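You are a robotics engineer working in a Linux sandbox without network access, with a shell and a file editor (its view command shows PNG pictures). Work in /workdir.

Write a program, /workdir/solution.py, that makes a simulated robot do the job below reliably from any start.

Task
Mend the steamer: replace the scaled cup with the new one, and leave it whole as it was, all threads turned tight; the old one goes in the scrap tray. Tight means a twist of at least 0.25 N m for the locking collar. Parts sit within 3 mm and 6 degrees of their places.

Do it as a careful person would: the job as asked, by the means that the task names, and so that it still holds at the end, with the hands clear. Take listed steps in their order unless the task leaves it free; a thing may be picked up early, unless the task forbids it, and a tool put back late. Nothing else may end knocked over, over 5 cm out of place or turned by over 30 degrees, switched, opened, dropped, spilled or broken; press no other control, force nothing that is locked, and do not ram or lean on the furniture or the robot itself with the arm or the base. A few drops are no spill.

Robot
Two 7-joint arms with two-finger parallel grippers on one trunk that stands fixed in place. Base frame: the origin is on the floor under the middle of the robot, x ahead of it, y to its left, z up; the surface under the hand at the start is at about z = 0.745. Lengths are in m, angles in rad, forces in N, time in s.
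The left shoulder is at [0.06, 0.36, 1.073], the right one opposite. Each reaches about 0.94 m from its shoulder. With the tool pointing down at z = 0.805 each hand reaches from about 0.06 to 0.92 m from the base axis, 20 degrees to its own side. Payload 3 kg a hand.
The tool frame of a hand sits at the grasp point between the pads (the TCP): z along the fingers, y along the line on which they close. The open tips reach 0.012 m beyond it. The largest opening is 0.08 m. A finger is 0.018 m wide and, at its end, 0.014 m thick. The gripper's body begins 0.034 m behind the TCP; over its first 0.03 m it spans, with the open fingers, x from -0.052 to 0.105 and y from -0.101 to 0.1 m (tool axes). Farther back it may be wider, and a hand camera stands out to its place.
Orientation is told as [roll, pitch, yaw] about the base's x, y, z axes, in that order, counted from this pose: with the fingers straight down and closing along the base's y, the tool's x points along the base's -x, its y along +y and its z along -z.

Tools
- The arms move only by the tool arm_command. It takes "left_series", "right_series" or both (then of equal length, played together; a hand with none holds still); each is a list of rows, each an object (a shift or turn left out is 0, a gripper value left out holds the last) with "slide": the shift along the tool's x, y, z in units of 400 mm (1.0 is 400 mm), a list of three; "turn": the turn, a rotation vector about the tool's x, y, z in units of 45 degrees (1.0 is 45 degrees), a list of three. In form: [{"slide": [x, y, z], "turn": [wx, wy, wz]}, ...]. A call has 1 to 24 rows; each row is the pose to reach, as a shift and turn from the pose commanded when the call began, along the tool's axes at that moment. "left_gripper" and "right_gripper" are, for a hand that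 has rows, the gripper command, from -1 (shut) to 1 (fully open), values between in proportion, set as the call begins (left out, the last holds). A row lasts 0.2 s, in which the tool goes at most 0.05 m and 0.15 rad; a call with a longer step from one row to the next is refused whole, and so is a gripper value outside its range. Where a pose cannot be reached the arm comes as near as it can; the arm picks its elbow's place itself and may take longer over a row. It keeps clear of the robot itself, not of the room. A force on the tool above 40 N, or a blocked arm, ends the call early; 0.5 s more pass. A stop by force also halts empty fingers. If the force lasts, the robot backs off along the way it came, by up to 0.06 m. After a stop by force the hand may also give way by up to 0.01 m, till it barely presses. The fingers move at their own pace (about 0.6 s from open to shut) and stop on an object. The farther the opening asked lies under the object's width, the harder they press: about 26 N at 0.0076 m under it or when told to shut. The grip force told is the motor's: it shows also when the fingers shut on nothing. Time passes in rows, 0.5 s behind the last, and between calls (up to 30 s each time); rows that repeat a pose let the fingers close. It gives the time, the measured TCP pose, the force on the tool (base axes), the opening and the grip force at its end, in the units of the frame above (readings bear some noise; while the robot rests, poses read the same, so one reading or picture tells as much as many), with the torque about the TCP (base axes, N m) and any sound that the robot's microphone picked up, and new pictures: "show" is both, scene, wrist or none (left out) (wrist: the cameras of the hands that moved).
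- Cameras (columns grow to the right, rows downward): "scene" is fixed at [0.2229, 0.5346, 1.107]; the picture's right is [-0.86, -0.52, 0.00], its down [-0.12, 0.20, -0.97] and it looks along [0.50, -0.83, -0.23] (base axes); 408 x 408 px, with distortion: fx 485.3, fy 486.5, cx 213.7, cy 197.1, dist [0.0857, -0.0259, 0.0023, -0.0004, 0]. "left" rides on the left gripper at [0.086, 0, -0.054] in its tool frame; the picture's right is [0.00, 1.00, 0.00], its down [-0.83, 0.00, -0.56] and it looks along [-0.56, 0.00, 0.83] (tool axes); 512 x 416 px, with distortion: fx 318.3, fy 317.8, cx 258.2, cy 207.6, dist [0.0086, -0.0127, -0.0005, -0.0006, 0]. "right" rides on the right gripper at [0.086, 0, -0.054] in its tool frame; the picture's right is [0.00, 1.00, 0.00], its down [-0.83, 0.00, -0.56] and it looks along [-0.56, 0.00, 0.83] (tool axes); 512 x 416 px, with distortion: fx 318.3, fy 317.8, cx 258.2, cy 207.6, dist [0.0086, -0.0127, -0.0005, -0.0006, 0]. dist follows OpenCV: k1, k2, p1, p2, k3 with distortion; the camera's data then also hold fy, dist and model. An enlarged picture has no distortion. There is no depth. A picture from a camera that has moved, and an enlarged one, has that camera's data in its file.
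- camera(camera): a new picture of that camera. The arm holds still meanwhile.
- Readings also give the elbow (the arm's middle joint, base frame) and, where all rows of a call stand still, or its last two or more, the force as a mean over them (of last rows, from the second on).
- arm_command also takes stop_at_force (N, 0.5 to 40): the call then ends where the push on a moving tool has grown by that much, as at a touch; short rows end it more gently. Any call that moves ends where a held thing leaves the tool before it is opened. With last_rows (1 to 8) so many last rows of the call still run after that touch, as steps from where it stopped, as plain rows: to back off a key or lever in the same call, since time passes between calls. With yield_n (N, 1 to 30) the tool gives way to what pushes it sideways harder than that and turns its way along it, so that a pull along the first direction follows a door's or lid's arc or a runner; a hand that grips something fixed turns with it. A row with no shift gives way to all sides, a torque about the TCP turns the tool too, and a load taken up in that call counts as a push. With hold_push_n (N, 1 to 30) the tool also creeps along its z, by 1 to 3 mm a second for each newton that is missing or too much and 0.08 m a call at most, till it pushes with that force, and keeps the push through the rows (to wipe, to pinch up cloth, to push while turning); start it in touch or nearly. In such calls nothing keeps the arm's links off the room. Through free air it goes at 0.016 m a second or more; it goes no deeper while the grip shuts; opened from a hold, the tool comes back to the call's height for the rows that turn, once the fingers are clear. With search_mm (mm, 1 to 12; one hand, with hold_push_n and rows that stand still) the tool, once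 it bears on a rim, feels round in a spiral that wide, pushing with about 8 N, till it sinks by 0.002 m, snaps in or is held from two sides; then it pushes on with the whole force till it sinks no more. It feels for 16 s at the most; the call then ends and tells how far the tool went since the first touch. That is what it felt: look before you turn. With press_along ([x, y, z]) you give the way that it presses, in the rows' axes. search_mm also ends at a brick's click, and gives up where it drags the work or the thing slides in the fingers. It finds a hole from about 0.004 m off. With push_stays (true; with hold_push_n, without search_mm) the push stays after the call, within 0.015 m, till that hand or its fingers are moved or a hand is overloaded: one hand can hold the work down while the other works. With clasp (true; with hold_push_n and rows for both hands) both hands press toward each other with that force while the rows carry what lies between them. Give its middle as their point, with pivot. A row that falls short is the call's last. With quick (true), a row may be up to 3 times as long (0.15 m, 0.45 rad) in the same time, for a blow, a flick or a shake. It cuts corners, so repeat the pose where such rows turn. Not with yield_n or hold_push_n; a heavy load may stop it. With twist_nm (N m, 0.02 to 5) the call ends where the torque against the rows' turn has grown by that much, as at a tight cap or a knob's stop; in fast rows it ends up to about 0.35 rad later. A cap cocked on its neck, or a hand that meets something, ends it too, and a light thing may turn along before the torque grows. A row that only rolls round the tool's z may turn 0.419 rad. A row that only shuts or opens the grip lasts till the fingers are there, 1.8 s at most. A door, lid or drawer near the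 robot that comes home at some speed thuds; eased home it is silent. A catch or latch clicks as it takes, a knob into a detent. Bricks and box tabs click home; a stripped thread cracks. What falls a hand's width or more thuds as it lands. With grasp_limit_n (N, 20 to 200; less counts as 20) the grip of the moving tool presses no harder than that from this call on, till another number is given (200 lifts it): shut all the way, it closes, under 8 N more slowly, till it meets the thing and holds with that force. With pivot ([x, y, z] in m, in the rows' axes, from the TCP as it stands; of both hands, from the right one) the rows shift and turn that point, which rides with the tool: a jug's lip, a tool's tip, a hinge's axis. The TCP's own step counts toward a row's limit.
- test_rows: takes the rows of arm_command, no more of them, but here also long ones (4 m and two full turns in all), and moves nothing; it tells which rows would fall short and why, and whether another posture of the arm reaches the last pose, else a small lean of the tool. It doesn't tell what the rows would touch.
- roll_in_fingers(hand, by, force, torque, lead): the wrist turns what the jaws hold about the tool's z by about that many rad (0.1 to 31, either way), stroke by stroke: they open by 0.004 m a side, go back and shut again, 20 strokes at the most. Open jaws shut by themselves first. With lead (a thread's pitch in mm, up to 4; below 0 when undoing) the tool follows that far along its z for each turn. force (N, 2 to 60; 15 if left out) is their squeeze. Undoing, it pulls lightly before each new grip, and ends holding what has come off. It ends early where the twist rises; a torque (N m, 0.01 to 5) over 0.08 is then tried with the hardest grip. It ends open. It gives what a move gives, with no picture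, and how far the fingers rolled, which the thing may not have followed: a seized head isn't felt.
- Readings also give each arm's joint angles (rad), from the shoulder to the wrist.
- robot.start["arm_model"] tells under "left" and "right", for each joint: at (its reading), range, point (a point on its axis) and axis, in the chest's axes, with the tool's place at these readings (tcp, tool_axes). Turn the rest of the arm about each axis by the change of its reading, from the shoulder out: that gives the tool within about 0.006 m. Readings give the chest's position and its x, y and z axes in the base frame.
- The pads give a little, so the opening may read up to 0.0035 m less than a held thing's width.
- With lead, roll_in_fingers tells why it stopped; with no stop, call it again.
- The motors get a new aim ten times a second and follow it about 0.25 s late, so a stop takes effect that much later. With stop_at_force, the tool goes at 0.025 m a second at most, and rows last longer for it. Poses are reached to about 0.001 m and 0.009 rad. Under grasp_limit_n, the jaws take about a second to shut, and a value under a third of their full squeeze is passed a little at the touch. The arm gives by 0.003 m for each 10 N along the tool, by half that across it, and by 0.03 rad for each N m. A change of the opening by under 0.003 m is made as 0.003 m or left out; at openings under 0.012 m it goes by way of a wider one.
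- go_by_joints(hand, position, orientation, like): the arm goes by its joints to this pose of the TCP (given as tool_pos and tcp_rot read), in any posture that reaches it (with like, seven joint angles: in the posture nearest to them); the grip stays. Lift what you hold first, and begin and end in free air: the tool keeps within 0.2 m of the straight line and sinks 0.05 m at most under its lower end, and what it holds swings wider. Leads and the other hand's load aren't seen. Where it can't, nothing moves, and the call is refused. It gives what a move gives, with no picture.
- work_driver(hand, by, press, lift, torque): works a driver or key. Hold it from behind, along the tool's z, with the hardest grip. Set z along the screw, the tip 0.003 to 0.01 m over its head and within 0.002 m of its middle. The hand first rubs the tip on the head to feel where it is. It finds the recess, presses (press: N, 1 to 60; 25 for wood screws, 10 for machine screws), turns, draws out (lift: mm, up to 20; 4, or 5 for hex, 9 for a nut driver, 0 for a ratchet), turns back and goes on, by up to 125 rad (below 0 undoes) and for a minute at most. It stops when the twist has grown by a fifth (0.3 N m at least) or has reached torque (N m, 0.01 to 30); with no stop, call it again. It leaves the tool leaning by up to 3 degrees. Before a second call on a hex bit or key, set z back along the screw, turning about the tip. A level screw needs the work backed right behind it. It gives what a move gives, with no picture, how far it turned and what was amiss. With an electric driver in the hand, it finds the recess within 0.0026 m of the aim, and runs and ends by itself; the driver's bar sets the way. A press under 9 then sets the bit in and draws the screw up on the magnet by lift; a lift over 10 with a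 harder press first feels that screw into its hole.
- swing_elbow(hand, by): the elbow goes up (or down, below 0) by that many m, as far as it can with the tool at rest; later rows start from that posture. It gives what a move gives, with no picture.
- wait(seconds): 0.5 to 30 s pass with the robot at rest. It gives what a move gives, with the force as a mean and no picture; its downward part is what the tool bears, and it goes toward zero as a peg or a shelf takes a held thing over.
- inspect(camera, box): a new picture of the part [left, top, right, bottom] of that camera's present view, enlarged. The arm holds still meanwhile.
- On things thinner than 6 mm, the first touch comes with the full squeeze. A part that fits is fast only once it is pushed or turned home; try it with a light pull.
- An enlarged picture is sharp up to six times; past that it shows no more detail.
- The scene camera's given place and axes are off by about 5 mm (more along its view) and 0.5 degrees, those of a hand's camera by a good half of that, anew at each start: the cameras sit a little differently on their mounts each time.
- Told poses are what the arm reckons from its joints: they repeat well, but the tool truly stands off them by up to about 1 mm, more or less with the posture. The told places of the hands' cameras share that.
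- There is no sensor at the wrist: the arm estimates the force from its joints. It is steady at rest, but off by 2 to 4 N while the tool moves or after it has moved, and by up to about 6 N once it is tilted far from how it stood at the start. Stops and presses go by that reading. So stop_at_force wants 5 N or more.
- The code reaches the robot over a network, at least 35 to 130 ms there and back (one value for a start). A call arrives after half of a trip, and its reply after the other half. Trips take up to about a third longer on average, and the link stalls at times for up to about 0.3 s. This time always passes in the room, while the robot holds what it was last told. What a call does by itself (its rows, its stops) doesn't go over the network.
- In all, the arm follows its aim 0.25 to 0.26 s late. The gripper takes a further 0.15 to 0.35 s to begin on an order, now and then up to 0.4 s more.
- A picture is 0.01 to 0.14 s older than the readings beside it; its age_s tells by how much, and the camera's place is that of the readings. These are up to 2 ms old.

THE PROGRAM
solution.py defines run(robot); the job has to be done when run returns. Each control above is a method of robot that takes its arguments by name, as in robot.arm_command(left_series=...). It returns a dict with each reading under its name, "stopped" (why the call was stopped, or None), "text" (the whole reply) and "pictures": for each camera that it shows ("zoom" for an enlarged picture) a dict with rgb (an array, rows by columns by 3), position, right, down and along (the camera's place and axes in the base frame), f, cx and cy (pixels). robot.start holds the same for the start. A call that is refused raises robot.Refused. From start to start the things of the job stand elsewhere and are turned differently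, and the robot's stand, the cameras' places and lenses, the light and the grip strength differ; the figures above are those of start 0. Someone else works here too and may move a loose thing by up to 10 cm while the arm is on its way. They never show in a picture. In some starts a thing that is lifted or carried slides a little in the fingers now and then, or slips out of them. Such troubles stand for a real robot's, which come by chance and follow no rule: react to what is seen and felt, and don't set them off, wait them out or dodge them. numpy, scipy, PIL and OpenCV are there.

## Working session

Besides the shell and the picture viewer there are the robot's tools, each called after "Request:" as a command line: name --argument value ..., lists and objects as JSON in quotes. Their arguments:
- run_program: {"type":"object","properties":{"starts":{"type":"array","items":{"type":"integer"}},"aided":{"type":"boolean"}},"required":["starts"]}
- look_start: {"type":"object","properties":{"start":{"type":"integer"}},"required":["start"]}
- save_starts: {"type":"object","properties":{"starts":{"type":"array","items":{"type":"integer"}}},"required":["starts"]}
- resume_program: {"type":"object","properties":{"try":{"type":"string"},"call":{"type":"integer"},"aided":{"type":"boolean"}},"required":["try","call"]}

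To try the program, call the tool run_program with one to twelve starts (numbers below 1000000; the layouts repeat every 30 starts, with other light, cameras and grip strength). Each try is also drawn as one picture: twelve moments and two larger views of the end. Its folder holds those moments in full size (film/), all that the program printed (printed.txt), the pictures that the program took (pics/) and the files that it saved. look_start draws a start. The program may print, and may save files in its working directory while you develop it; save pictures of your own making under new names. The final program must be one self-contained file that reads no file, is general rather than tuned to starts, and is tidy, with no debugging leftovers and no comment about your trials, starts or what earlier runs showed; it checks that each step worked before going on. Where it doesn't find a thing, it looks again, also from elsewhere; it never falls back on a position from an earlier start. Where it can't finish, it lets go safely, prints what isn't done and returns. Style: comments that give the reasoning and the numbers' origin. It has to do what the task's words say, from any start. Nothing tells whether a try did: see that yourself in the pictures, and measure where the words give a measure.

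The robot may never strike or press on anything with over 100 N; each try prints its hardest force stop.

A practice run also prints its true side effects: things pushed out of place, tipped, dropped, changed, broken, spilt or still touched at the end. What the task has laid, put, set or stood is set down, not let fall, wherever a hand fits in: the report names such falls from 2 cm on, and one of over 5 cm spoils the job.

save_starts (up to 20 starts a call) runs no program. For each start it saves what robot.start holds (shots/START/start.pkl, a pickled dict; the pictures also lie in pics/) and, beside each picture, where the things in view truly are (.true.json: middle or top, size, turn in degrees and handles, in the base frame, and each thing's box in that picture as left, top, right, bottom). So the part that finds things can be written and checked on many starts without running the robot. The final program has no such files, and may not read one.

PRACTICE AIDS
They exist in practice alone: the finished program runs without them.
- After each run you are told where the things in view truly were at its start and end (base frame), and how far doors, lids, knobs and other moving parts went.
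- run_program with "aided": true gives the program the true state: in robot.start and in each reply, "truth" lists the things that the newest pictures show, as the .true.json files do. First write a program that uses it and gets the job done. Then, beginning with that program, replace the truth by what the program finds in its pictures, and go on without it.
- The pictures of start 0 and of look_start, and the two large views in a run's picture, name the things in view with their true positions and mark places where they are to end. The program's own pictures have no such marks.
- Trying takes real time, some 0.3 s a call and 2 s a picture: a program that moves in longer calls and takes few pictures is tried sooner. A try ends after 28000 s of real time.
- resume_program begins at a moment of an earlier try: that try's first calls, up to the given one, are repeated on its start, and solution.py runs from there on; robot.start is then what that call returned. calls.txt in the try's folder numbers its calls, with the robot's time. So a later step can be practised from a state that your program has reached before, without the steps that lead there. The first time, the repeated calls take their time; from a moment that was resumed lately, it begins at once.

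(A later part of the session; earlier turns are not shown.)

View /workdir/runs/078_start201/film.png

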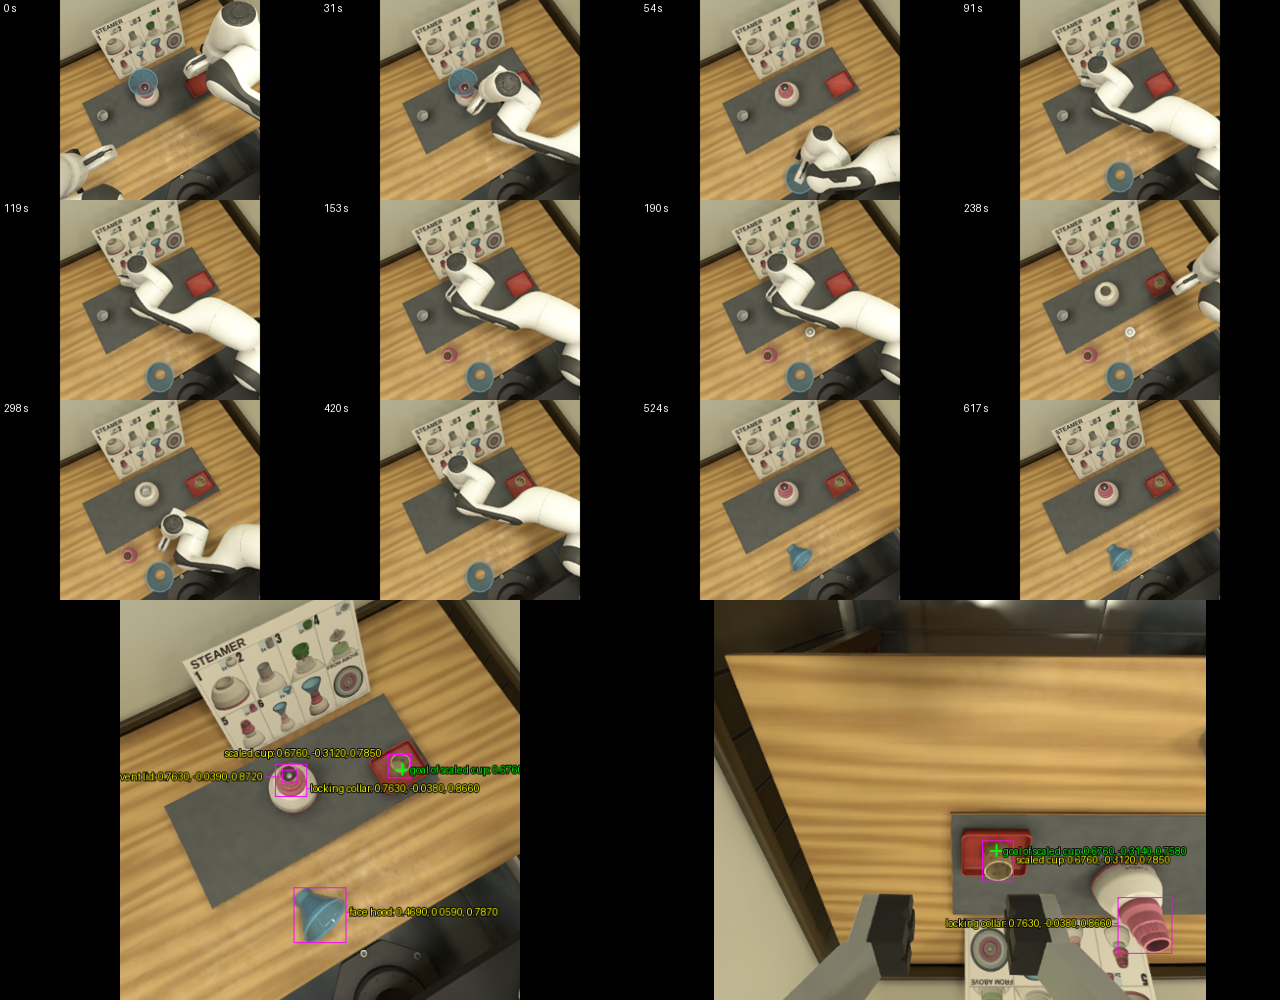

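```bash
cd /workdir && sed -n 820,1230p solution.py
```

```text
            if all((clearances(a + share * (b - a), axes(share)) > room).all() for share in shares):
                break
        pace = 0.025 if arm.load else 0.045
        if a[2] > start[2]:
            arm.go(a, first, pace)
        if b[2] > place[2]:
            arm.go(b, frame, pace)
            arm.tuck_elbow()
        arm.go(place, frame, pace)
        arm.tuck_elbow()

    def pass_low(self, arm, far):
        """Take the load low beside the steamer on the way to or from a place, so it is high for least long."""
        way = (far - self.base.foot) * [1, 1, 0]
        points = arm.points()
        for distance in np.arange(0.11, np.linalg.norm(way) - 0.04, 0.01):
            spot = np.r_[(self.base.foot + distance * unit(way))[:2], LOW]
            pose = arm.carrying(arm.load.shape.resting(spot, arm.heading(spot)))
            if self.gaps(points, *pose).min() > 0.018 and arm.stretch(*pose) < EASY_REACH:
                return self.travel(arm, *pose)

    def rest(self, arm):
        """High on its own side, out of the other arm's way."""
        place = arm.shoulder + [0.28, 0.02 * arm.outward, 0.07]
        if np.linalg.norm(arm.place - place) > 0.02:
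            self.travel(arm, place, facing(0.0))

    def arm_for(self, *points):
        """The arm that holds a part, else the one with least to stretch for these places, made ready."""
        arm = min(self.arms, key=lambda arm: 0 if arm.load else max(apart(arm.shoulder, point) for point in points))
        self.rest(self.right if arm is self.left else self.left)
        if not arm.calibrated:
            self.calibrate(arm)
        return arm

    def choose(self, arm, options, but=None):
        """Of (cost, poses, ...) the one that is in easy reach, leaves the hand room, and costs least."""
        points = arm.points()

        def price(option):
            cost, poses = option[:2]
            cost += 200 * max(0, max(arm.stretch(*pose) for pose in poses) - EASY_REACH)
            cost += 10 * max(0, abs(arm.twist(*poses[0])) - 2.4)
            cost += 10 * sum(apart(place, poses[0][0]) < 0.015 and np.linalg.norm(turn_of(frame.T @ poses[0][1])) < 0.3
                             for place, frame in self.bumps)
            return cost + 150 * max(0, 0.02 - self.gaps(points, *poses[0], but).min())

        def room(option):
            pose = option[1][0]
            body = self.gaps(points[points[:, 2] < -0.03], *pose).min()  # only the fingers may go round `but`
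            return min(self.gaps(points, *pose, but).min(), body, Pose(*pose).to_world(points)[:, 2].min() - TABLE)

        for option in sorted((option for option in options if room(option) > 0.003), key=price)[:20]:
            if arm.reaches(*option[1][0]):
                return option
        raise Mishap(f'there is no room for the {arm.side} hand')

    def turns(self, part):
        """How far the hand may be turned from its arm's heading for that part."""
        most = 0.4 if part is self.hood else 3.0 if part.fallen else 1.6  # a fall may end beside anything
        return sorted(np.arange(-most, most + 0.1, 0.2), key=abs)

    # Looking

    def look_at(self, arm, body, pose, distance, lean=0.0, spin=0.0):
        """A picture of a body from above its top. To reach, the hand leans more and then spins less."""
        top, points = height_of(body), arm.points()
        aim = pose.to_world(0.45 * top * UP)
        for spin, lean, rise in lattice([spin, spin / 2, 0], np.arange(lean, 0.8, 0.05), [0, 0.04, 0.1]):
            frame = facing(arm.heading(aim), lean, spin)
            sight = frame @ [-np.sin(0.5), 0, np.cos(0.5)]  # a little above the picture's middle, clear of the fingers
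            lowest = ((points - CAMERA) @ frame[2]).min()
            away = max(distance, (0.55 * top + 0.015 - lowest) / -sight[2]) + rise
            place = aim - away * sight - frame @ CAMERA
            if arm.stretch(place, frame) < EASY_REACH and self.gaps(points, place, frame).min() > 0.01:
                self.travel(arm, place, frame)
                return arm.look()
        raise Mishap(f'the {arm.side} hand cannot look at {aim.round(2)}')

    def overviews(self, arm, around):
        """Wide pictures of the table round a place, each from somewhere else."""
        for shift in ((-0.12, 0.0), (-0.15, -0.15), (-0.3, 0.15), (-0.4, -0.05)):
            place = np.array([np.clip(around[0] + shift[0], 0.3, 0.62), around[1] + shift[1] * arm.outward, 1.12])
            place[1] = arm.outward * np.clip(place[1] * arm.outward, -0.1, 0.4)
            self.travel(arm, place, facing(np.arctan2(around[1] - place[1], 0.5)))
            yield arm.look()

    def blockers(self, arm, but):
        """What may hide a thing from that hand's camera."""
        held = [(arm.load.shape, arm.load_pose())] if arm.load else []
        return held + [(shape, pose) for shape, pose in self.things(but) if shape is not TRAY]

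    def guesses(self, arm, body, tilts, last, but):
        """Where a body was last, and then its likeliest poses in wide pictures, farther and farther round."""
        yield last
        shape, blockers, tried = body[0][0], self.blockers(arm, but), []
        nearby = (self.look_at(arm, body, last, 0.27, spin=spin) for spin in (0.8, -0.8))
        views = itertools.chain(nearby, self.overviews(arm, last.foot))
        for span, view in zip((0.12, 0.16, 0.28, 0.28, 0.4, 0.4), views):
            hits = [hit for start in attitudes(shape, np.r_[last.foot[:2], BOARD], tilts)
                    for hit in scan(view, body, start, span, blockers)[:6]]
            limit = len(tried) + 2
            for score, pose in sorted(hits, key=lambda hit: -hit[0]):
                middle = shape.middle(pose)
                reachable = 0.38 < apart(middle, arm.shoulder) < 0.92 and self.in_bounds(middle) > shape.radius
                if score > LIKELY and len(tried) < limit and reachable and vacant(shape, pose, blockers + tried):
                    tried.append((shape, pose))
                    yield pose

    def resting_at(self, shape, guess, tilts):
        """The poses in which a shape may rest at the place of a guess."""
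        middle = shape.middle(guess)
        levels = [TRAY_FLOOR] if apart(middle, self.tray) < 0.05 else [BOARD, TABLE]
        return [pose for level in levels for pose in attitudes(shape, np.r_[middle[:2], level], tilts)]

    def close_look(self, arm, body, tilts, guess, but):
        """The exact pose of a body if it rests within 20 mm of the guess, or None."""
        shape = body[0][0]
        view = self.look_at(arm, body, guess, 0.16 + shape.radius)
        return likeliest([view], body, self.resting_at(shape, guess, tilts), self.blockers(arm, but), SURE)[1]

    def see_steamer(self, arm):
        for guess in self.guesses(arm, self.steamer(), (0.0,), self.base, self.base):
            pose = self.close_look(arm, self.steamer(), (0.0,), guess, self.base)
            if pose:
                self.base = pose
                return
        raise Mishap('the steamer is not to be found as it should be')

    def steamer_in(self, arm, view):
        """Whether a picture shows the steamer standing where it was; notes its exact place."""
        body, blockers = self.steamer(), self.blockers(arm, self.base)
        score, pose = fit([view], body, slide(view, body, self.base, 0.012, blockers)[1], STANDING, blockers)
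        if score > SURE:
            self.base = pose
        return score > SURE

    def both_sides(self, arm, part, point):
        """Two pictures of a part near that point, which together leave no doubt about its distance."""
        return [self.look_at(arm, part.body, Pose(point - part.shape.height / 2 * UP), 0.2, spin=spin)
                for spin in (-1.3, 1.3)]

    def second_look(self, arm, part, guess):
        """The pose of a fallen part, if it is within 20 mm of the guess; or None.

        In one picture a cup's foot may pass for its mouth, and among so many attitudes one may fit
        the tray's corner, or a part that leans on the board's edge; but not from two sides at once.
        """
        blockers, middle = self.blockers(arm, part), part.shape.middle(guess)
        if not vacant(part.shape, guess, blockers):
            return None
        views = self.both_sides(arm, part, middle)
        flat, pose = likeliest(views, part.body, self.resting_at(part.shape, guess, part.tilts), blockers, LIKELY)
        askew, leaning = find_askew(views, part.shape, np.r_[middle[:2], BOARD - 0.004], ASKEW, blockers)
        usual = min(abs(leaning.tilt - tilt) for tilt in part.tilts) < 0.03  # a wrong fit would not end just so
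        if askew > max(LIKELY if usual else BEYOND_DOUBT, flat + 0.05) and vacant(part.shape, leaning, blockers):
            return leaning
        return pose if flat > LIKELY else None

    def see_on_steamer(self, arm, part):
        """The pose of a part that has fallen onto the steamer, or None."""
        self.see_steamer(arm)
        sunk = [self.base.raised(height) for height in np.arange(part.rest, part.entry + 0.003, 0.004)]
        spot = self.base.raised(part.entry - 0.008).foot
        views = self.both_sides(arm, part, spot + part.shape.height / 2 * UP)
        score, pose = find_askew(views, part.shape, spot, (0.15, 0.3, 0.5, 0.7), self.blockers(arm, part), sunk)
        return pose if score > BEYOND_DOUBT and pose.foot[2] > sunk[0].foot[2] - 0.003 else None

    def see_part(self, arm, part):
        """Find a part that is in no hand. One that got away over the steamer may be in its place again."""
        last = part.pose
        pose = self.see_on_steamer(arm, part) if self.above_base(last) else None
        if pose and np.linalg.norm(pose.foot - self.base.raised(part.rest).foot) < 0.003 and pose.tilt < 0.06:
            self.stack[part], part.pose, part.lost = part.rest, None, False
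            return
        if part.lost:
            last = part.shape.resting(np.r_[last.foot[:2], BOARD])
        tilts = part.tilts if part.fallen else (0.0,)
        for guess in () if pose else self.guesses(arm, part.body, tilts, last, part):
            pose = self.close_look(arm, part.body, tilts, guess, part)
            if part.fallen:
                pose = self.second_look(arm, part, pose or guess)
            if pose:
                break
        if pose is None:
            if not part.fallen:  # the next search begins on the steamer's other side, which may take the other arm
                side = 1 if last.foot[1] < self.base.foot[1] else -1
                part.pose, part.lost = Pose(self.base.foot + [-0.05, 0.2 * side, 0]), True
            raise Mishap(f'the {part.name} is not to be found')
        pose.foot[2] = max(pose.foot[2], TABLE)  # one picture may put it 2 mm too deep
        part.pose, part.lost = pose, False

    def see_basket(self, arm):
        """Find the basket after a fall, and see whether its lid is still on."""
        basket, lid = self.basket, self.lid
        last, basket.shape = basket.pose, BARE_BASKET
        self.see_part(arm, basket)
        pose = basket.pose or self.base.raised(basket.rest)
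        middle = basket.shape.middle(pose)
        views = self.both_sides(arm, basket, middle)
        # The knob tells its attitude much better than the squat basket alone does.
        score, whole = find_askew(views, BASKET, middle - 0.016 * UP, (0, 0.2, 0.45), self.blockers(arm, basket))
        if score > BEYOND_DOUBT and basket.pose:
            pose = whole
        if pose.tilt < 0.9 and all(lid_on(view, pose) for view in views):
            basket.shape, basket.pose = BASKET, basket.pose and pose
            self.parted, lid.pose, lid.lost = False, None, False
            return
        if not self.parted:
            self.parted, lid.pose, lid.fallen, lid.lost = True, last, True, True
        if not 2 < pose.tilt < 3:  # at such a tilt the basket rests on its lid, and hides it
            with contextlib.suppress(Mishap):
                self.see_part(arm, lid)  # it may lie where a finger has to go

    def see_tray(self, arm):
        for view in self.overviews(arm, self.tray):
            tray = find_tray(view)
            if tray is not None:
                self.tray = tray
                return
        raise Mishap('the scrap tray is not to be found')

    def see_load(self, arm, view):
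        """Measure how the load sits in the fingers; tells whether it is still near enough to its grip for that."""
        score, pose = find_held(view, arm.load.body, arm.load_pose(), Pose(arm.place, arm.frame))
        if score > CHANCE:
            arm.note_load(pose)
        return score > CHANCE

    def survey(self):
        """Find the steamer, the new cup, the tray and room to put things down."""
        middle = Pose([0.72, 0.0, BOARD])  # of what the two hands reach together
        views = []
        for ahead, aside in ((0.40, 0.2), (0.52, 0.16), (0.33, 0.33)):
            for arm in sorted(self.arms, key=lambda arm: abs(arm.place[1])):
                self.travel(arm, np.array([ahead, aside * arm.outward, 1.15]), facing(-aside * arm.outward))
            views += [arm.look() for arm in self.arms]
            score, self.base = max((hit for view in views for hit in scan(view, self.steamer(), middle, 0.32)[:1]),
                                   key=lambda hit: hit[0])
            if score < SURE:
                self.base = None
                continue
            # The leaflet shows drawings of round parts, which from afar do as well as the cup.
            hits = [hit for view in views for hit in scan(view, self.new_cup.body, self.base, 0.4, self.things())
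                    if apart(hit[1].foot, self.base.foot) > 0.085 and self.in_bounds(hit[1].foot) > CUP.radius]
            score, cup = max(hits, key=lambda hit: hit[0])
            trays = [tray for tray in map(find_tray, views) if tray is not None]
            if score > SURE and trays:
                self.new_cup.pose, self.tray, self.spots = cup, trays[-1], bare_spots(views)
                return
        raise Stuck('the steamer, the new cup and the tray are not all to be found')

    def calibrate(self, arm):
        """Measure how the camera sits on the hand, from views of the steamer with the hand turned."""
        self.see_steamer(arm)
        views, poses, body = [], [], self.steamer()
        for distance, lean, spin in ((0.22, 0, 1.3), (0.22, 0, -1.3), (0.22, 0, 0), (0.28, 0.3, 0), (0.36, 0, 0)):
            views.append(self.look_at(arm, body, self.base, distance, lean, spin))
            start = slide(views[-1], body, self.base, 0.02)[1]
            score, pose = fit(views[-1:], body, start, np.array([0.008] * 3 + [FIXED] * 3))
            if score < SURE:
                raise Mishap('the steamer has been moved')
            poses.append(pose)
        score, mount, pose = calibrate(views, body, poses, arm.mount)
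        if score < SURE:
            raise Mishap('the views of the steamer do not agree')
        arm.mount, arm.calibrated, self.base = mount, True, pose

    # Taking and putting

    def grip_pose(self, arm, part, heading, lean):
        """The tool's place, from the foot of an upright part, and its axes."""
        if part is self.hood:
            heading -= PINCH_SIDE * arm.outward
            inward = np.array([np.cos(heading), np.sin(heading), 0.0])
            return part.grip_height * UP - PINCH_RADIUS * inward, facing(heading, HOOD_SLOPE, np.pi / 2 * arm.outward)
        # A leaning finger reaches deeper with its corner; only 14 mm of a cup stand out of the base.
        corner = 0.012 * (np.cos(lean) - 1) + 0.009 * np.sin(lean)
        return (part.grip_height + corner) * UP, facing(heading, lean)

    def grasp(self, arm, part, pose, goal):
        """Close the fingers on a standing part, leaning so that the same grip also reaches the goal."""
        heading = arm.heading(pose.foot)
        if part is self.hood and pose.tilt > 0.5:  # by the top of its rim
            heading = pose.heading + PINCH_SIDE * arm.outward
        cocked = turn(tip_between(UP, pose.axis))
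        options = []
        for lean, offset in lattice(np.arange(0, 0.65, 0.08), self.turns(part)):
            place, frame = self.grip_pose(arm, part, heading + offset, lean)
            there = self.grip_pose(arm, part, arm.heading(goal), lean)
            poses = [(pose.foot + cocked @ place + rise * UP, cocked @ frame) for rise in (0.0, 0.06)]
            options.append((4 * lean + abs(offset), poses + [(goal + there[0], there[1])], heading + offset))
        try:
            _, poses, heading = self.choose(arm, options, but=self.base if part in self.stack else part)
        except Mishap:
            if pose.tilt > 0.9:  # its rim is out of reach, but its neck may not be
                self.stand_up(arm, part)
            raise
        self.approach(arm, part, *poses[0])
        self.shut_on(arm, part)
        self.take_up(arm, part, Pose(pose.foot, cocked @ turn(heading * UP)))

    def before(self, part, place, frame):
        """Where the TCP is, backed off along the fingers, when their tips clear the part by 15 mm."""
        pose = self.base.raised(self.stack[part]) if part in self.stack else part.pose
        points = (pose.to_world(part.shape.surface()) - place) @ frame
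        return place + (points[abs(points[:, 0]) < 0.025, 2].min() - 0.027) * frame[:, 2] if part is not self.hood \
            else place - 0.046 * frame[:, 2]

    def approach(self, arm, part, place, frame, width=None):
        """Bring the open fingers round a part, after a last look that it is still there."""
        self.travel(arm, self.before(part, place, frame), frame)
        arm.span = width or part.width
        arm.set_fingers(arm.opening)
        body, pose, but = (self.steamer(), self.base, self.base) if part in self.stack else (part.body, part.pose, part)
        score, seen = fit([arm.look()], body, pose, STANDING, self.blockers(arm, but))
        if score and (score < LIKELY or apart(seen.foot, pose.foot) > 0.003):  # no score: a neighbour hides it
            raise Mishap(f'the {part.name} is no longer where it was')
        if arm.move(place, frame, 0.005, stop_at_force=TOUCH) and np.linalg.norm(arm.place - place) > 0.002:
            self.bumps.append((place, frame))
            raise Mishap(f'the hand met something on its way to the {part.name}')

    def shut_on(self, arm, part):
        arm.set_fingers(0.0)
        if not arm.grips():
            raise Mishap(f'the fingers missed the {part.name}')

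    def take_up(self, arm, part, pose):
        """From now on the part rides with the hand; the pose's heading marks the way that the hand faces."""
        arm.load, part.pose = part, None
        arm.note_load(pose)
        self.stack.pop(part, None)

    def lower(self, arm, height):
        """Lower the load till it is borne; gives how far above that height its foot has stopped."""
        for force in (TOUCH, TOUCH + 2):  # the first stop may be the reading's noise
            drop = arm.load_pose().foot[2] - height + 0.004
            arm.move(arm.place - drop * UP, pace=0.004, stop_at_force=force)
            short = arm.load_pose().foot[2] - height
            if short < 0.002:
                break
        return short

    def let_go(self, arm, part):
        arm.load = None
        arm.set_fingers(arm.opening)
        arm.go(self.before(part, arm.place, arm.frame), pace=0.015)

    def set_down(self, arm, spot, tilt=0.0, turns=None):
        """Stand the load on a spot (or lay it there), turned from the arm's heading by one of `turns`."""
        part, ahead = arm.load, arm.heading(spot)
        turns = self.turns(part) if turns is None else turns  # the first is the best

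        def over(height, heading):
            return arm.carrying(part.shape.resting(spot + height * UP, heading, tilt))

        options = [(abs(offset - turns[0]), [over(0.004, ahead + offset)], ahead + offset) for offset in turns]
        heading = self.choose(arm, options)[2]
        self.travel(arm, *over(0.025, heading))  # 7 mm over the tray's rim, 16 mm over the board's edge
        seen = self.see_load(arm, arm.look())  # if not, it hangs lower than thought, and only the touch counts
        if seen:
            arm.go(*over(0.012, heading), 0.005)
        pose = part.shape.resting(spot, heading, tilt)
        if self.lower(arm, pose.foot[2]) > 0.004 and seen:
            self.spots = self.spots[apart(self.spots, spot) > 0.05]
            raise Mishap(f'something is in the way where the {part.name} was to stand')
        part.pose, part.fallen = pose, tilt > 0 or not seen
        self.let_go(arm, part)

    def righting(self, arm, part):
        """How to turn a fallen part toward upright in one go: (tilt to leave it at, waist, lean).

        The hand takes it leaning with the camera low, and sets it down leaning the other way, as far
        as the gripper's body clears the table at both ends. The part topples the rest of the way.
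        """
        tilt, points = part.pose.tilt, arm.points()
        for goal in np.arange(max(rest for rest in part.tilts if rest < tilt - 0.5), tilt, 0.1):
            grips = lattice(part.waists, np.arange(0, 1, 0.05))
            room = [min(part.shape.resting(np.zeros(3), 0, now).to_world(waist * UP)[2]
                        + (points @ facing(np.pi, lean + now - tilt)[2]).min() for now in (tilt, goal))
                    for waist, lean in grips]
            if max(room) > 0.005:
                break
        return goal, *grips[np.argmax(room)]

    def open_spot(self, arm, part):
        """A spot for righting a part, and the side (1 is left) to which the fingers can lean there."""
        spots, points = self.spots[::5], arm.points()
        spots = spots[abs(apart(spots, arm.shoulder) - 0.58) < 0.16]
        spots = spots[apart(spots, arm.shoulder * [1, -1, 1]) > 0.58]  # nearer, the forearm would meet the trunk
        rooms = np.array([[self.gaps(points, spot + 0.025 * UP, facing(arm.heading(spot) + side, 0.9), part).min()
                           for side in (-np.pi / 2, np.pi / 2)] for spot in spots]).clip(0, 0.05)
        merit = 4 * rooms.max(axis=1) + rooms.min(axis=1) - 0.05 * apart(spots, part.pose.foot)
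        if self.lid.lost:  # it lies somewhere near
            merit += np.minimum(apart(spots, self.lid.pose.foot), 0.2)
        return spots[merit.argmax()], 2 * rooms[merit.argmax()].argmax() - 1

    def stand_up(self, arm, part):
        """Turn a fallen part toward upright, or else take it to where there is room for that."""
        pose, middle = part.pose, part.shape.middle(part.pose)
        goal, waist, slant = self.righting(arm, part)
        ahead, inverted = arm.heading(middle), pose.tilt > 3
        handles = [0.0] if inverted else part.waists
        options = []
        for heading in ahead + np.arange(24) * np.pi / 12 if inverted else [pose.heading]:
            held = Pose(pose.foot, tipped(heading, pose.tilt))
            if 1.0 < abs(wrap(heading - ahead)) < 2.2:  # the arm can lean the hand that far only sideways
                options.append((0, [(held.to_world(waist * UP), facing(heading + np.pi, slant))], held, waist, goal))
            # Just to move it, the hand may lean for its reach and to dodge a neighbour.
            spins = [0] if inverted else [0, np.pi]
            for lean, dodge, spin, handle in lattice(np.arange(0, 0.9, 0.2), [0, -0.4, 0.4], spins, handles):
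```

```bash
cd /workdir && sed -n 1230,1573p solution.py
```

```text
            for lean, dodge, spin, handle in lattice(np.arange(0, 0.9, 0.2), [0, -0.4, 0.4], spins, handles):
                tip = facing(ahead, lean) @ facing(ahead).T @ facing(heading, dodge) @ facing(heading).T
                cost = 2 + 4 * (lean + abs(dodge)) + 30 * abs(handle - part.shape.height / 2)
                frame = tip @ facing(heading + spin)
                options.append((cost, [(held.to_world(handle * UP), frame)], held, handle, pose.tilt))
                if part.shape is CUP and not inverted and not dodge:  # last resort: by the top of its ends
                    across = middle + 0.023 * UP, frame @ turn(np.pi / 2 * UP)
                    options.append((cost + 6, [across], held, handle, pose.tilt))
        _, poses, held, waist, goal = self.choose(arm, options, but=part)
        self.approach(arm, part, *poses[0], part.shape.width_at(waist))
        self.shut_on(arm, part)
        spot, side = self.open_spot(arm, part)
        side *= -1 if goal == pose.tilt else 1  # the fingers lean toward its foot to take it, and its top to leave it
        self.take_up(arm, part, held)
        try:
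            arm.go(arm.place + 0.025 * UP, pace=0.008)
            self.set_down(arm, spot, goal, side * np.pi / 2 * np.array([1, 0.8, 1.2, 2.8, 3, 3.2]))
        finally:
            self.abandon(arm)  # no later step could use this grip
        part.lost = goal not in (*part.tilts, pose.tilt)

    def abandon(self, arm):
        """Lower a load where it is till it is borne, and let go."""
        if arm.load:
            part = arm.load
            self.lower(arm, TABLE)
            part.pose, part.fallen, part.lost = arm.load_pose(), True, True
            self.let_go(arm, part)

    def find_upright(self, arm, part):
        """Find a part, and stand it up if it has fallen over. A lying hood can be pinched as it is."""
        for _ in range(7):
            if part is self.basket and part.fallen and (self.lid.lost or not self.parted):
                self.see_basket(arm)
            else:
                self.see_part(arm, part)
            if not part.pose or part.pose.tilt < (1.4 if part is self.hood else 0.9):
                return
            self.stand_up(arm, part)
        raise Stuck(f'the {part.name} cannot be stood up')

    def free_spot(self, arm, part):
        """Bare table near the steamer, with room for the hand (0.1 m to each side) there and on the way.

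        Parts that come off later choose first. They go back first, so none has to be carried over another.
        """
        spots, hub = self.spots, self.base.foot
        # Nearer than 0.55 m the hand would line up with the forearm; beyond 0.75 m it has to lean.
        plain = apart(spots, hub) + 5 * np.maximum(0, abs(apart(spots, arm.shoulder) - 0.65) - 0.1)
        plain += 5 * np.maximum(0, -0.18 - spots[:, 1] * arm.outward)  # the other arm rests there
        plain += 20 * np.maximum(0, (hub - spots)[:, 1] - 0.36)  # the elbow is to stay off the side wall
        plain += 4 * np.maximum(0, 0.13 - self.in_bounds(spots))
        taken = [(shape.radius, pose.foot) for shape, pose in self.things(part) if apart(pose.foot, hub) > 0.03]
        later = [other for other in (self.basket, self.collar) if other in self.stack and other is not part]
        for size in [each.shape.radius for each in later + [part]]:
            cost = plain + sum(4 * np.maximum(0, 0.11 + size + radius - apart(spots, foot))
                               + 2 * np.maximum(0, 0.05 + size + radius - beside(foot, hub, spots))
                               for radius, foot in taken)
            taken.append((size, spots[cost.argmin()]))
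        return taken[-1][1]

    def lift_off(self, arm):
        """Draw the load straight up off the steamer, and see that it came alone."""
        part, place, height = arm.load, arm.place, arm.load_pose().foot[2] - self.base.foot[2]
        arm.go(place + (self.top() + 0.012 - height) * UP, pace=0.008)
        view = arm.look()
        self.see_load(arm, view)
        if not self.steamer_in(arm, view):
            arm.move(place, pace=0.004, stop_at_force=15)
            self.stack[part], self.threaded = height, part is self.collar
            self.let_go(arm, part)
            raise Mishap(f'the {part.name} has not come off alone')

    def fetch(self, arm, part, goal):
        """Get a part into the hand, from wherever it was last seen."""
        if part in self.stack:
            self.see_steamer(arm)
        pose = part.pose or self.base.raised(self.stack[part])
        if part is self.collar and self.threaded:  # turning it once it lies loose would drag the base round
            self.unscrew(arm)
        else:
            self.grasp(arm, part, pose, goal)
        if apart(pose.foot, self.base.foot) < 0.05:
            self.lift_off(arm)
        else:
            arm.go(arm.place + max(LOW - pose.foot[2], 0.02) * UP, pace=0.005)

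    def over_steamer(self, arm, height):
        """The tool's pose with the load upright on the steamer's axis."""
        return arm.carrying(arm.load.shape.resting(self.base.foot + height * UP, arm.heading(self.base.foot)))

    def line_up(self, arm):
        """Bring the load over the steamer, measuring both in one picture."""
        part = arm.load
        self.pass_low(arm, arm.load_pose().foot)
        place, frame = self.over_steamer(arm, self.top() + 0.016)
        if part is not self.hood:
            place -= 0.1 * frame[:, 2] * [1, 1, 0]  # a leaning camera sees the base only from farther back
        self.travel(arm, place, frame)
        for _ in range(2):
            view, assumed = arm.look(), arm.load_pose()
            if not self.see_load(arm, view):
                self.carry_away(arm, self.free_spot(arm, part))
                raise Mishap(f'the {part.name} has slid so far that it has to be taken anew')
            if not self.steamer_in(arm, view):
                self.see_steamer(arm)
                raise Mishap('the steamer was not seen past the load')
            slid = np.linalg.norm(arm.load_pose().foot - assumed.foot)
            self.travel(arm, *self.over_steamer(arm, self.top() + 0.01))
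            if slid < 0.002:  # a fit from far off is less exact, so that one is repeated
                break

    def put_on(self, arm):
        """Lower the load onto the steamer till it rests, and let go."""
        part = arm.load
        self.line_up(arm)
        place, frame = self.over_steamer(arm, part.entry + 0.004)
        rest, allowed = self.base.foot[2] + part.rest, min(0.005, (part.entry - part.rest) / 2)
        # The push of a search would tip the hood in its pinch, so that is dabbed on round its aim instead.
        ring = [turn(angle * UP) @ [0.002, 0, 0] for angle in np.radians([0, 180, 60, 240, 120, 300])]
        for shift in [0.0] + (ring if part is self.hood else []):
            arm.move(place + shift, frame, 0.004, stop_at_force=TOUCH)
            short = self.lower(arm, rest)
            if short < allowed:
                break
        if short > allowed and part is not self.hood:
            arm.press(8, rows=3, search_mm=3)
            arm.press(1)
            short = self.lower(arm, rest)
        if short > allowed:
            raise Mishap(f'the {part.name} has caught {short * 1000:.0f} mm short of its place')
        self.stack[part] = part.rest
        self.let_go(arm, part)

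    # The collar's thread

    def wind(self, angle):
        """Keep count of how far the collar is screwed on, and so of its height."""
        self.wound += angle
        self.stack[self.collar] = self.collar.rest - np.clip(self.wound, 0, THREAD) * PITCH / (2 * np.pi)

    def grip_collar(self, arm, way, again):
        """Take hold of the collar at the beginning of a stroke that way (1 is anticlockwise)."""
        place = self.base.foot + (self.stack[self.collar] + self.collar.grip_height) * UP
        frame = facing(arm.heading(place), 0.0, arm.easy_spin - way * STROKE / 2)
        if again:
            # Turning has centred the hand on the thread better than any picture, so it stays there.
            arm.press(1)
            place[:2] = arm.place[:2]
            arm.set_fingers(arm.opening)
            arm.roll(-way * STROKE * 0.45 - arm.twist(arm.place, arm.frame), 0.4)
            arm.go(place, frame)
        else:
            self.approach(arm, self.collar, place, frame)
        self.shut_on(arm, self.collar)

    def unscrew(self, arm):
        again = False
        while not again or self.wound > -2:  # a third of a turn to spare
            self.grip_collar(arm, 1, again)
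            angle = STROKE
            if not again:
                arm.press(HOLD_DOWN)
                angle -= arm.roll(0.6, 0.05, hold_push_n=HOLD_DOWN)[1]
            arm.press(STEADY)
            if arm.roll(angle, 0.2, hold_push_n=STEADY)[0]:
                raise Mishap('the collar does not turn')
            self.wind(-STROKE)
            again = True
        arm.press(1)
        self.threaded, self.wound = False, 0.0
        heading = arm.heading(arm.place) + arm.easy_spin + STROKE / 2
        self.take_up(arm, self.collar, COLLAR.resting(self.base.raised(self.collar.rest).foot, heading))

    def tighten(self, arm):
        """One stroke of the last turn; tells whether it has made the collar tight.

        The twist rises gently while the gasket is squeezed and then steeply, by 0.25 N m for each
        0.012 rad. So wherever the thread does not run free, it is turned in steps of that size.
        """
        free = 3  # steps in a row that have felt no resistance
        for _ in range(80):
            room = arm.twist(arm.place, arm.frame) + STROKE / 2
            if room < 0.05:
                break
            if free >= 3:
                stopped, angle = arm.roll(-min(room, 1.6), 0.07, hold_push_n=HOLD_DOWN, twist_nm=0.3)
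                free = 0 if stopped else free
            else:
                angle = arm.roll(-0.012, 0.006, hold_push_n=HOLD_DOWN)[1]
                free = free + 1 if arm.read('torque')[2] < SNUG else 0
            self.wind(-angle)
            if free == 0 and arm.read('torque')[2] > TIGHT:
                return True
        return False

    # The steps. Each one begins from what is known, so it can be begun again after a mishap.

    def take_off(self, part):
        arm = self.arm_for(self.base.foot)
        if part.pose:
            self.find_upright(arm, part)
        spot = self.free_spot(arm, part)
        if not arm.load:
            self.fetch(arm, part, spot)
        self.carry_away(arm, spot)

    def carry_away(self, arm, spot):
        if apart(arm.place, self.base.foot) < 0.08:
            self.pass_low(arm, spot)
        self.set_down(arm, spot)

    def scrap(self):
        arm = self.arm_for(self.base.foot, self.tray)
        self.see_tray(arm)
        if self.old_cup.pose:
            self.find_upright(arm, self.old_cup)
        if not arm.load:
            self.fetch(arm, self.old_cup, self.tray + 0.05 * UP)
        self.carry_away(arm, self.tray)
        if not self.scrapped(arm):
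            raise Mishap('the scaled cup does not stand in the tray')

    def scrapped(self, arm):
        self.see_tray(arm)
        self.see_part(arm, self.old_cup)
        return apart(self.old_cup.pose.foot, self.tray) < 0.03 and self.old_cup.pose.tilt < 0.1

    def put_in(self, part):
        arm = self.arm_for(self.base.foot, (part.pose or self.base).foot)
        if part.pose:
            self.find_upright(arm, part)
        if part.pose:
            self.fetch(arm, part, self.base.foot + (self.top() + 0.018) * UP)
        if arm.load:
            self.put_on(arm)

    def screw_down(self):
        arm = self.arm_for(self.base.foot)
        self.see_steamer(arm)
        for stroke in range(6):
            self.grip_collar(arm, -1, stroke > 0)
            if self.wound + STROKE < THREAD - 0.8:  # well short of the seat it can go quickly
                arm.press(STEADY)
                self.wind(-arm.roll(-STROKE, 0.2, hold_push_n=STEADY, twist_nm=0.5)[1])
                continue
            arm.press(HOLD_DOWN)
            if self.tighten(arm):
                arm.press(1)
                self.wind(THREAD - self.wound)
                self.let_go(arm, self.collar)
                return
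        raise Stuck('the collar does not come tight')

    def press_hood(self):
        """Push the hood home with the open fingers in its funnel, which keeps the push in the middle."""
        arm = self.arm_for(self.base.foot)
        self.see_steamer(arm)
        inside = self.base.foot + (self.hood.seat + 0.079) * UP
        options = [(lean, [(inside + 0.035 * UP, facing(arm.heading(inside), lean))])
                   for lean in np.arange(0, 0.26, 0.05)]
        self.travel(arm, *self.choose(arm, options)[1][0])
        arm.set_fingers(0.07)
        arm.move(inside - 0.006 * UP, pace=0.005, stop_at_force=TOUCH)
        for force in (24, 32):
            arm.press(force, rows=10)
            if arm.heard('snap'):
                break
        snapped = arm.heard('snap')
        arm.press(1)
        arm.go(inside + 0.035 * UP, pace=0.01)
        if not snapped:
            raise Mishap('the hood has not snapped on')
        self.stack[self.hood] = self.hood.seat

    def last_look(self):
        """The steamer has to show the outline of the whole, and the old cup to be still in the tray."""
        self.see_steamer(self.arm_for(self.base.foot))
        arm = self.arm_for(self.base.foot, self.tray)
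        if arm.load or self.old_cup.lost or not self.scrapped(arm):
            self.scrap()

    def clear_hands(self):
        for arm in self.arms:
            if arm.load:
                self.carry_away(arm, self.free_spot(arm, arm.load))
            self.rest(arm)

    def steps(self):
        yield 'find the things', self.survey
        for part in self.hood, self.collar, self.basket, self.lid:
            if part is not self.lid or self.parted:
                yield f'take off the {part.name}', lambda: self.take_off(part)
        yield 'scrap the scaled cup', self.scrap
        for part in self.new_cup, self.basket, self.lid, self.collar:
            if part is not self.lid or self.parted:
                yield f'put on the {part.name}', lambda: self.put_in(part)
        yield 'tighten the collar', self.screw_down
        yield 'put on the face hood', lambda: self.put_in(self.hood)
        yield 'press the hood home', self.press_hood
        yield 'check the work', self.last_look

    def back_off(self):
        """After a mishap: let things settle, open fingers that carry nothing, and rise clear of the work."""
        reply = self.robot.wait(seconds=1.0)
        for arm in self.arms:
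            arm.reply = reply
            arm.tuck_elbow()
            if arm.place[2] < 1.0:
                if arm.load:
                    arm.move(arm.place + 0.04 * UP, pace=0.008)
                else:
                    arm.set_fingers(arm.opening)
                    arm.move(arm.place - 0.04 * arm.frame[:, 2], pace=0.01)
            if arm.stretch(arm.place, arm.frame) > EASY_REACH:
                arm.move(arm.place + 0.06 * unit(unit(arm.shoulder - arm.place) + UP), pace=0.01)

    def attempt(self, name, step):
        """Do a step, beginning it again after each mishap; tells whether it is done."""
        for count in range(ATTEMPTS):
            try:
                if count:
                    self.back_off()
                step()
                return True
            except (Mishap, self.robot.Refused) as trouble:
                print(f'{name}: {trouble}')
            except Stuck as trouble:
                print(f'{name}: {trouble}')
                break
        return False


def run(robot):
    job = Job(robot)
    left = []
    for name, step in job.steps():
        if left or not job.attempt(name, step):
            left.append(name)
    if left:
        job.attempt('back off', job.back_off)
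    if not job.attempt('clear the hands', job.clear_hands):
        job.attempt('let go', lambda: [job.abandon(arm) for arm in job.arms])
    print('Not done: ' + '; '.join(left) if left else 'The steamer is mended, and the scaled cup is in the tray.')
```

```bash
cd /workdir && ls runs/078_start201 && ls runs/078_start201/pics | tail -30 && sed -n 300,389p runs/078_start201/calls.txt | cut -c1-220
```

```text
calls.txt
film
film.png
pics
printed.txt
solution.py
395_right.json
395_right.png
397_right.json
397_right.png
399_right.json
399_right.png
401_right.json
401_right.png
403_right.json
403_right.png
405_right.json
405_right.png
414_left.json
414_left.png
416_left.json
416_left.png
418_left.json
418_left.png
420_left.json
420_left.png
422_left.json
422_left.png
424_left.json
424_left.png
426_left.json
426_left.png
428_left.json
428_left.png
430_left.json
430_left.png
300 474.9 s arm_command
301 475.0 s camera
302 478.8 s arm_command
303 478.9 s camera
304 481.3 s arm_command
305 481.4 s camera
306 484.0 s arm_command
307 484.1 s camera
308 486.9 s arm_command
309 487.0 s camera
310 489.4 s arm_command
311 489.5 s camera
312 492.6 s arm_command
313 492.7 s camera
314 496.6 s arm_command
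315 496.6 s camera
316 498.3 s wait
317 499.1 s arm_command
318 500.9 s arm_command
319 501.8 s swing_elbow
320 504.6 s arm_command
321 507.7 s arm_command
322 507.8 s camera
323 510.1 s arm_command
324 510.2 s camera
325 514.1 s arm_command
326 514.2 s camera
327 517.6 s arm_command
328 517.7 s camera
329 520.2 s arm_command
330 520.2 s camera
331 523.8 s arm_command
332 523.8 s camera
333 528.6 s arm_command
334 528.7 s camera
335 531.8 s arm_command
336 531.9 s camera
337 535.9 s arm_command
338 536.0 s camera
339 537.7 s wait
340 538.5 s arm_command
341 540.1 s arm_command
342 542.5 s arm_command
343 545.3 s arm_command
344 545.4 s camera
345 547.6 s arm_command
346 547.7 s camera
347 551.7 s arm_command
348 551.8 s camera
349 554.2 s arm_command
350 554.3 s camera
351 556.8 s arm_command
352 556.9 s camera
353 560.0 s arm_command
354 560.1 s camera
355 562.4 s arm_command
356 562.5 s camera
357 565.7 s arm_command
358 565.8 s camera
359 569.6 s arm_command
360 569.7 s camera
361 571.4 s wait
362 572.1 s arm_command
363 573.9 s arm_command
364 574.8 s swing_elbow
365 577.6 s arm_command
366 580.6 s arm_command
367 581.6 s arm_command
368 581.7 s camera
369 584.0 s arm_command
370 584.0 s camera
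371 588.0 s arm_command
372 588.0 s camera
373 591.3 s arm_command
374 591.3 s camera
375 594.1 s arm_command
376 594.2 s camera
377 597.6 s arm_command
378 597.7 s camera
379 602.6 s arm_command
380 602.6 s camera
381 605.5 s arm_command
382 605.6 s camera
383 609.5 s arm_command
384 609.6 s camera
385 611.3 s wait
386 612.1 s arm_command
387 613.6 s arm_command
388 616.0 s arm_command
389 617.3 s swing_elbow
```

```bash
cd /workdir && cat dev/pic.py; cat dev/mont.py; cat dev/trace.py; cat dev/drop2.py
```

```text
# pic.py RUN call... -> file names of the pictures of those traced calls
import sys,glob,re,os
d=glob.glob(f'/workdir/runs/{sys.argv[1]}*')[0]
calls=[int(m.group(1)) for m in (re.match(r'#(\d+) pic',l) for l in open(d+'/trace.txt')) if m]
files=sorted(glob.glob(d+'/pics/*.png'),key=lambda f:int(os.path.basename(f).split('_')[0]))
files=[f for f in files if not os.path.basename(f).startswith('000')][-len(calls):]
print(' '.join(files[calls.index(int(c))]+'@r' for c in sys.argv[2:]))
import sys,cv2,numpy as np
# mont.py out cols files... ; a file name ending in @r is turned by 180 degrees
out,cols=sys.argv[1],int(sys.argv[2]); ims=[]
for f in sys.argv[3:]:
    r=f.endswith('@r'); f=f[:-2] if r else f
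    im=cv2.imread(f); im=cv2.resize(im,(512,416))
    if r: im=im[::-1,::-1].copy()
    cv2.putText(im,f.split('/')[-1][:-4],(4,14),0,0.5,(0,255,255),1); ims.append(im)
while len(ims)%cols: ims.append(np.zeros_like(ims[0]))
cv2.imwrite(out,np.vstack([np.hstack(ims[i:i+cols]) for i in range(0,len(ims),cols)]))

# ---- development tracing (not part of the final program)
import sys as _sys, time as _time, pickle as _pickle
import builtins as _b
_log=open('trace.txt','w')
def print(*a):
    t=' '.join(str(x) for x in a); _b.print(t,file=_log,flush=True)
    if not t.startswith(('#','   ','The steamer')) or _LOUD: _b.print(f'[{_N[0]}]',t[:200])
_LOUD=False; _N=[0]
def _f(v,n=4): return '['+' '.join(f'%.{n}f'%x for x in v)+']'
class _Proxy:
    def __init__(s,r): s.r=r; s.start=r.start; s.Refused=r.Refused; s.n=0; s.truth={}
    def __getattr__(s,name):
        def call(**k):
            o=getattr(s.r,name)(**k); s.n+=1; _N[0]=s.n
            fr=_sys._getframe(1); names=[]
            while fr and len(names)<5:
                if fr.f_code.co_name not in('play','move','<lambda>','<listcomp>','look'): names.append(fr.f_code.co_name)
                fr=fr.f_back
            h=k.get('camera') or ('left' if name=='wait' else None) or k.get('hand') or ('left' if 'left_series' in k else 'right')
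            if name=='test_rows':
                if 'short' in o['text']: print(f'#{s.n} test',o['text'][:150])
            elif name in('camera','inspect'):
                s.truth={t['name']:t for t in o.get('truth') or [] if 'centre' in t}
                print(f'#{s.n} pic {h}','<'.join(names[:3]),' '.join(f"{n.split()[-1] if 'cup' not in n else n[:3]}={_f(t['centre'],3)}{t['tilt'] or ''}y{t['yaw']:.0f}" for n,t in s.truth.items() if n not in('leaflet','grey work board')))
            else:
                L=[l for l in o['text'].split('\n') if not l.startswith(('left_','right_','chest','t:','truth','pictures')) and 'joints allow' not in l and 'stops so far' not in l]
                L=' | '.join(L).replace("; the commanded pose now lies on the row's line, as far along as the tool got",'').replace('the force on the tool changed by as much as was asked','force')
                print(f'#{s.n} {o["t"]} {h[0]}','<'.join(names[:3]),_f(o[h+'_tool_pos']),_f(o[h+'_tcp_rot'],2),'F',_f(o[h+'_force'],0),'Tz %.2f'%o[h+'_torque'][2],'w',o[h+'_grip_width'],'el %.2f'%o[h+'_elbow'][1],'q'+_f(o[h+'_joint angles'],1),L[:300])
            return o
        return call
def _wrap(name,show):
    f=globals()[name]
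    def g(*a,**k):
        r=f(*a,**k)
        if 'find_held' not in [x.name for x in __import__('traceback').extract_stack(limit=5)]: print('      ',name,show(r,a))
        return r
    globals()[name]=g
_wrap('fit',lambda r,a:'%.2f %s'%(r[0],_f(r[1].foot)))
_wrap('find_held',lambda r,a:'%.2f %s tilt %.1f  shift %s'%(r[0],_f(r[1].foot),np.degrees(r[1].tilt),_f((r[1].foot-a[2].foot)@a[3].frame*1e3,1)))
_wrap('calibrate',lambda r,a:'%.2f %s %s'%(r[0],_f(r[1]*1e3,1),_f(r[2].foot)))
_wrap('find_tray',lambda r,a:r)
_see=Job.see_part
def _see2(job,arm,part):
    _see(job,arm,part)
    if part.fallen and part.pose: print('! fallen',part.name,part.shape.middle(part.pose).round(3),np.degrees([part.pose.tilt,part.pose.heading]).round())
Job.see_part=_see2
_wrap('find_askew',lambda r,a:'%.2f %s tilt %.0f'%(r[0],_f(a[1].middle(r[1])),np.degrees(r[1].tilt)))
_wrap('likeliest',lambda r,a:r[1] and '%.2f %s tilt %.0f'%(r[0],_f(a[1][0][0].middle(r[1])),np.degrees(r[1].tilt)))
_run=run
def run(robot):
    _run(_Proxy(robot))

# state snapshots at each step, and resuming from them
def _state(job):
    P=lambda p: p and (p.foot,p.frame)
    return dict(parts=[(P(p.pose),p.fallen,job.stack.get(p)) for p in job.parts],order=[job.parts.index(p) for p in job.stack],wound=job.wound,base=P(job.base),tray=job.tray,
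                spots=None if job.spots is None else job.spots.astype('f4'),arms=[(a.mount,a.calibrated) for a in job.arms])
def _restore(job,s):
    P=lambda p: p and Pose(*p)
    for p,(pose,fallen,_) in zip(job.parts,s['parts']): p.pose,p.fallen=P(pose),fallen; p.lost=bool(fallen and pose and pose[0][2]>0.81)
    job.stack={job.parts[i]:s['parts'][i][2] for i in s['order']}
    job.threaded=s["wound"]>0; job.wound,job.base,job.tray,job.spots=s["wound"],P(s['base']),s['tray'],s['spots'].astype(float)
    job.leaflet=job.base.foot+[0.155,0.14,0]
    for a,(m,c) in zip(job.arms,s['arms']): a.mount,a.calibrated=m,c
_RESUME=None; _STOP=99; _JOB=[None]; _PATCH=None
_steps=Job.steps
def _steps2(job):
    _JOB[0]=job; states={}
    if _RESUME: _restore(job,_RESUME[1])
    if _PATCH: _PATCH(job)
    for i,st in enumerate(_steps(job)):
        if _RESUME and i<_RESUME[0]: continue
        if i>_STOP: return
        states[i]=(_N[0],st[0],_state(job)); _pickle.dump(states,open('states.pkl','wb'))
        yield st
Job.steps=_steps2

# development only: lets parts go in motion, at random points of their carries
_RNG=[None]; _PLAN={'left':None}; _COUNT=[0]
_take=Job.take_up
def _take2(job,arm,part,pose):
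    if _RNG[0] is None: _RNG[0]=np.random.default_rng(int(job.robot.start['pictures']['scene']['rgb'].sum())+_SEED)
    r=_RNG[0]; p=_P.get(part.name,_P['other']); go=r.random()<p and pose.tilt<0.8 and _COUNT[0]<_MOST and not part.fallen
    _PLAN['left']=r.uniform(0.01,0.42) if go else None
    _take(job,arm,part,pose)
Job.take_up=_take2
_move=Arm.move
def _move2(s,place,frame=None,pace=0.04,**k):
    if s.load and _PLAN['left'] is not None and not k:
        d=np.linalg.norm(place-s.place); frame=s.frame if frame is None else frame
        if d>_PLAN['left']:
            a=s.place; ax=s.swing(place,frame)[1]; sh=max(0,(_PLAN['left']-2*pace)/d); _PLAN['left']=None; _COUNT[0]+=1
            if sh*d>0.003: _move(s,a+(place-a)*sh,ax(sh),pace)
            print('! drop',s.load.name,(s.load_pose().foot-_JOB[0].base.foot).round(3))
            step=unit(place-s.place)*min(pace,np.linalg.norm(place-s.place)/3)
            s.play([s.row_to(s.place+step*i,s.frame) for i in (1,2,3)],0.075 if s.span>0.02 else 0.03)
            s.set_fingers(0.075 if s.span>0.02 else 0.03)
        _PLAN['left']-=d
    return _move(s,place,frame,pace,**k)
Arm.move=_move2
```

```bash
cd /workdir && sed -n 262,300p runs/078_start201/calls.txt | cut -c1-120 | tr '\n' ';'; echo; ls runs/078_start201/pics/*.png | sed 's/.*\///' | tr '\n' ' '; ls runs/078_start201/film
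```

```text
262 421.9 s arm_command;263 423.6 s arm_command;264 424.8 s arm_command;265 426.2 s arm_command;266 427.2 s arm_command;267 430.0 s arm_command;268 431.0 s arm_command;269 431.1 s camera;270 431.3 s test_rows;271 433.3 s arm_command;272 434.7 s arm_command;273 434.8 s camera;274 436.4 s wait;275 437.2 s arm_command;276 438.9 s arm_command;277 440.9 s arm_command;278 441.0 s camera;279 443.3 s arm_command;280 443.4 s camera;281 447.4 s arm_command;282 447.5 s camera;283 450.1 s arm_command;284 450.1 s camera;285 452.4 s arm_command;286 452.5 s camera;287 454.2 s arm_command;288 454.3 s camera;289 456.1 s swing_elbow;290 457.6 s arm_command;291 457.7 s camera;292 461.9 s arm_command;293 462.0 s camera;294 465.3 s arm_command;295 466.3 s arm_command;296 466.4 s camera;297 469.0 s wait;298 472.6 s arm_command;299 472.6 s camera;300 474.9 s arm_command;
000_left.png 000_right.png 000_scene.png 003_left.png 004_right.png 008_right.png 011_right.png 014_right.png 016_right.png 019_right.png 021_right.png 023_right.png 030_right.png 035_right.png 042_right.png 049_right.png 053_right.png 092_right.png 098_right.png 105_right.png 110_right.png 114_right.png 120_right.png 128_right.png 130_right.png 135_right.png 144_right.png 146_right.png 149_right.png 151_right.png 154_right.png 158_right.png 162_right.png 170_right.png 177_right.png 179_right.png 182_left.png 184_left.png 187_left.png 189_left.png 191_left.png 193_left.png 195_left.png 200_left.png 207_left.png 217_right.png 222_right.png 229_right.png 239_right.png 243_right.png 251_right.png 253_right.png 261_right.png 265_right.png 309_right.png 313_right.png 318_right.png 321_right.png 323_right.png 325_right.png 327_right.png 329_right.png 332_right.png 334_right.png 337_right.png 341_right.png 343_right.png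 345_right.png 347_right.png 349_right.png 351_right.png 353_right.png 355_right.png 358_right.png 365_left.png 367_left.png 369_left.png 371_left.png 373_left.png 376_left.png 378_left.png 380_left.png 382_left.png 388_right.png 390_right.png 393_right.png 395_right.png 397_right.png 399_right.png 401_right.png 403_right.png 405_right.png 414_left.png 416_left.png 418_left.png 420_left.png 422_left.png 424_left.png 426_left.png 428_left.png 430_left.png 00_0s.png
01_31s.png
02_54s.png
03_91s.png
04_119s.png
05_153s.png
06_190s.png
07_238s.png
08_298s.png
09_420s.png
10_524s.png
11_617s.png
```

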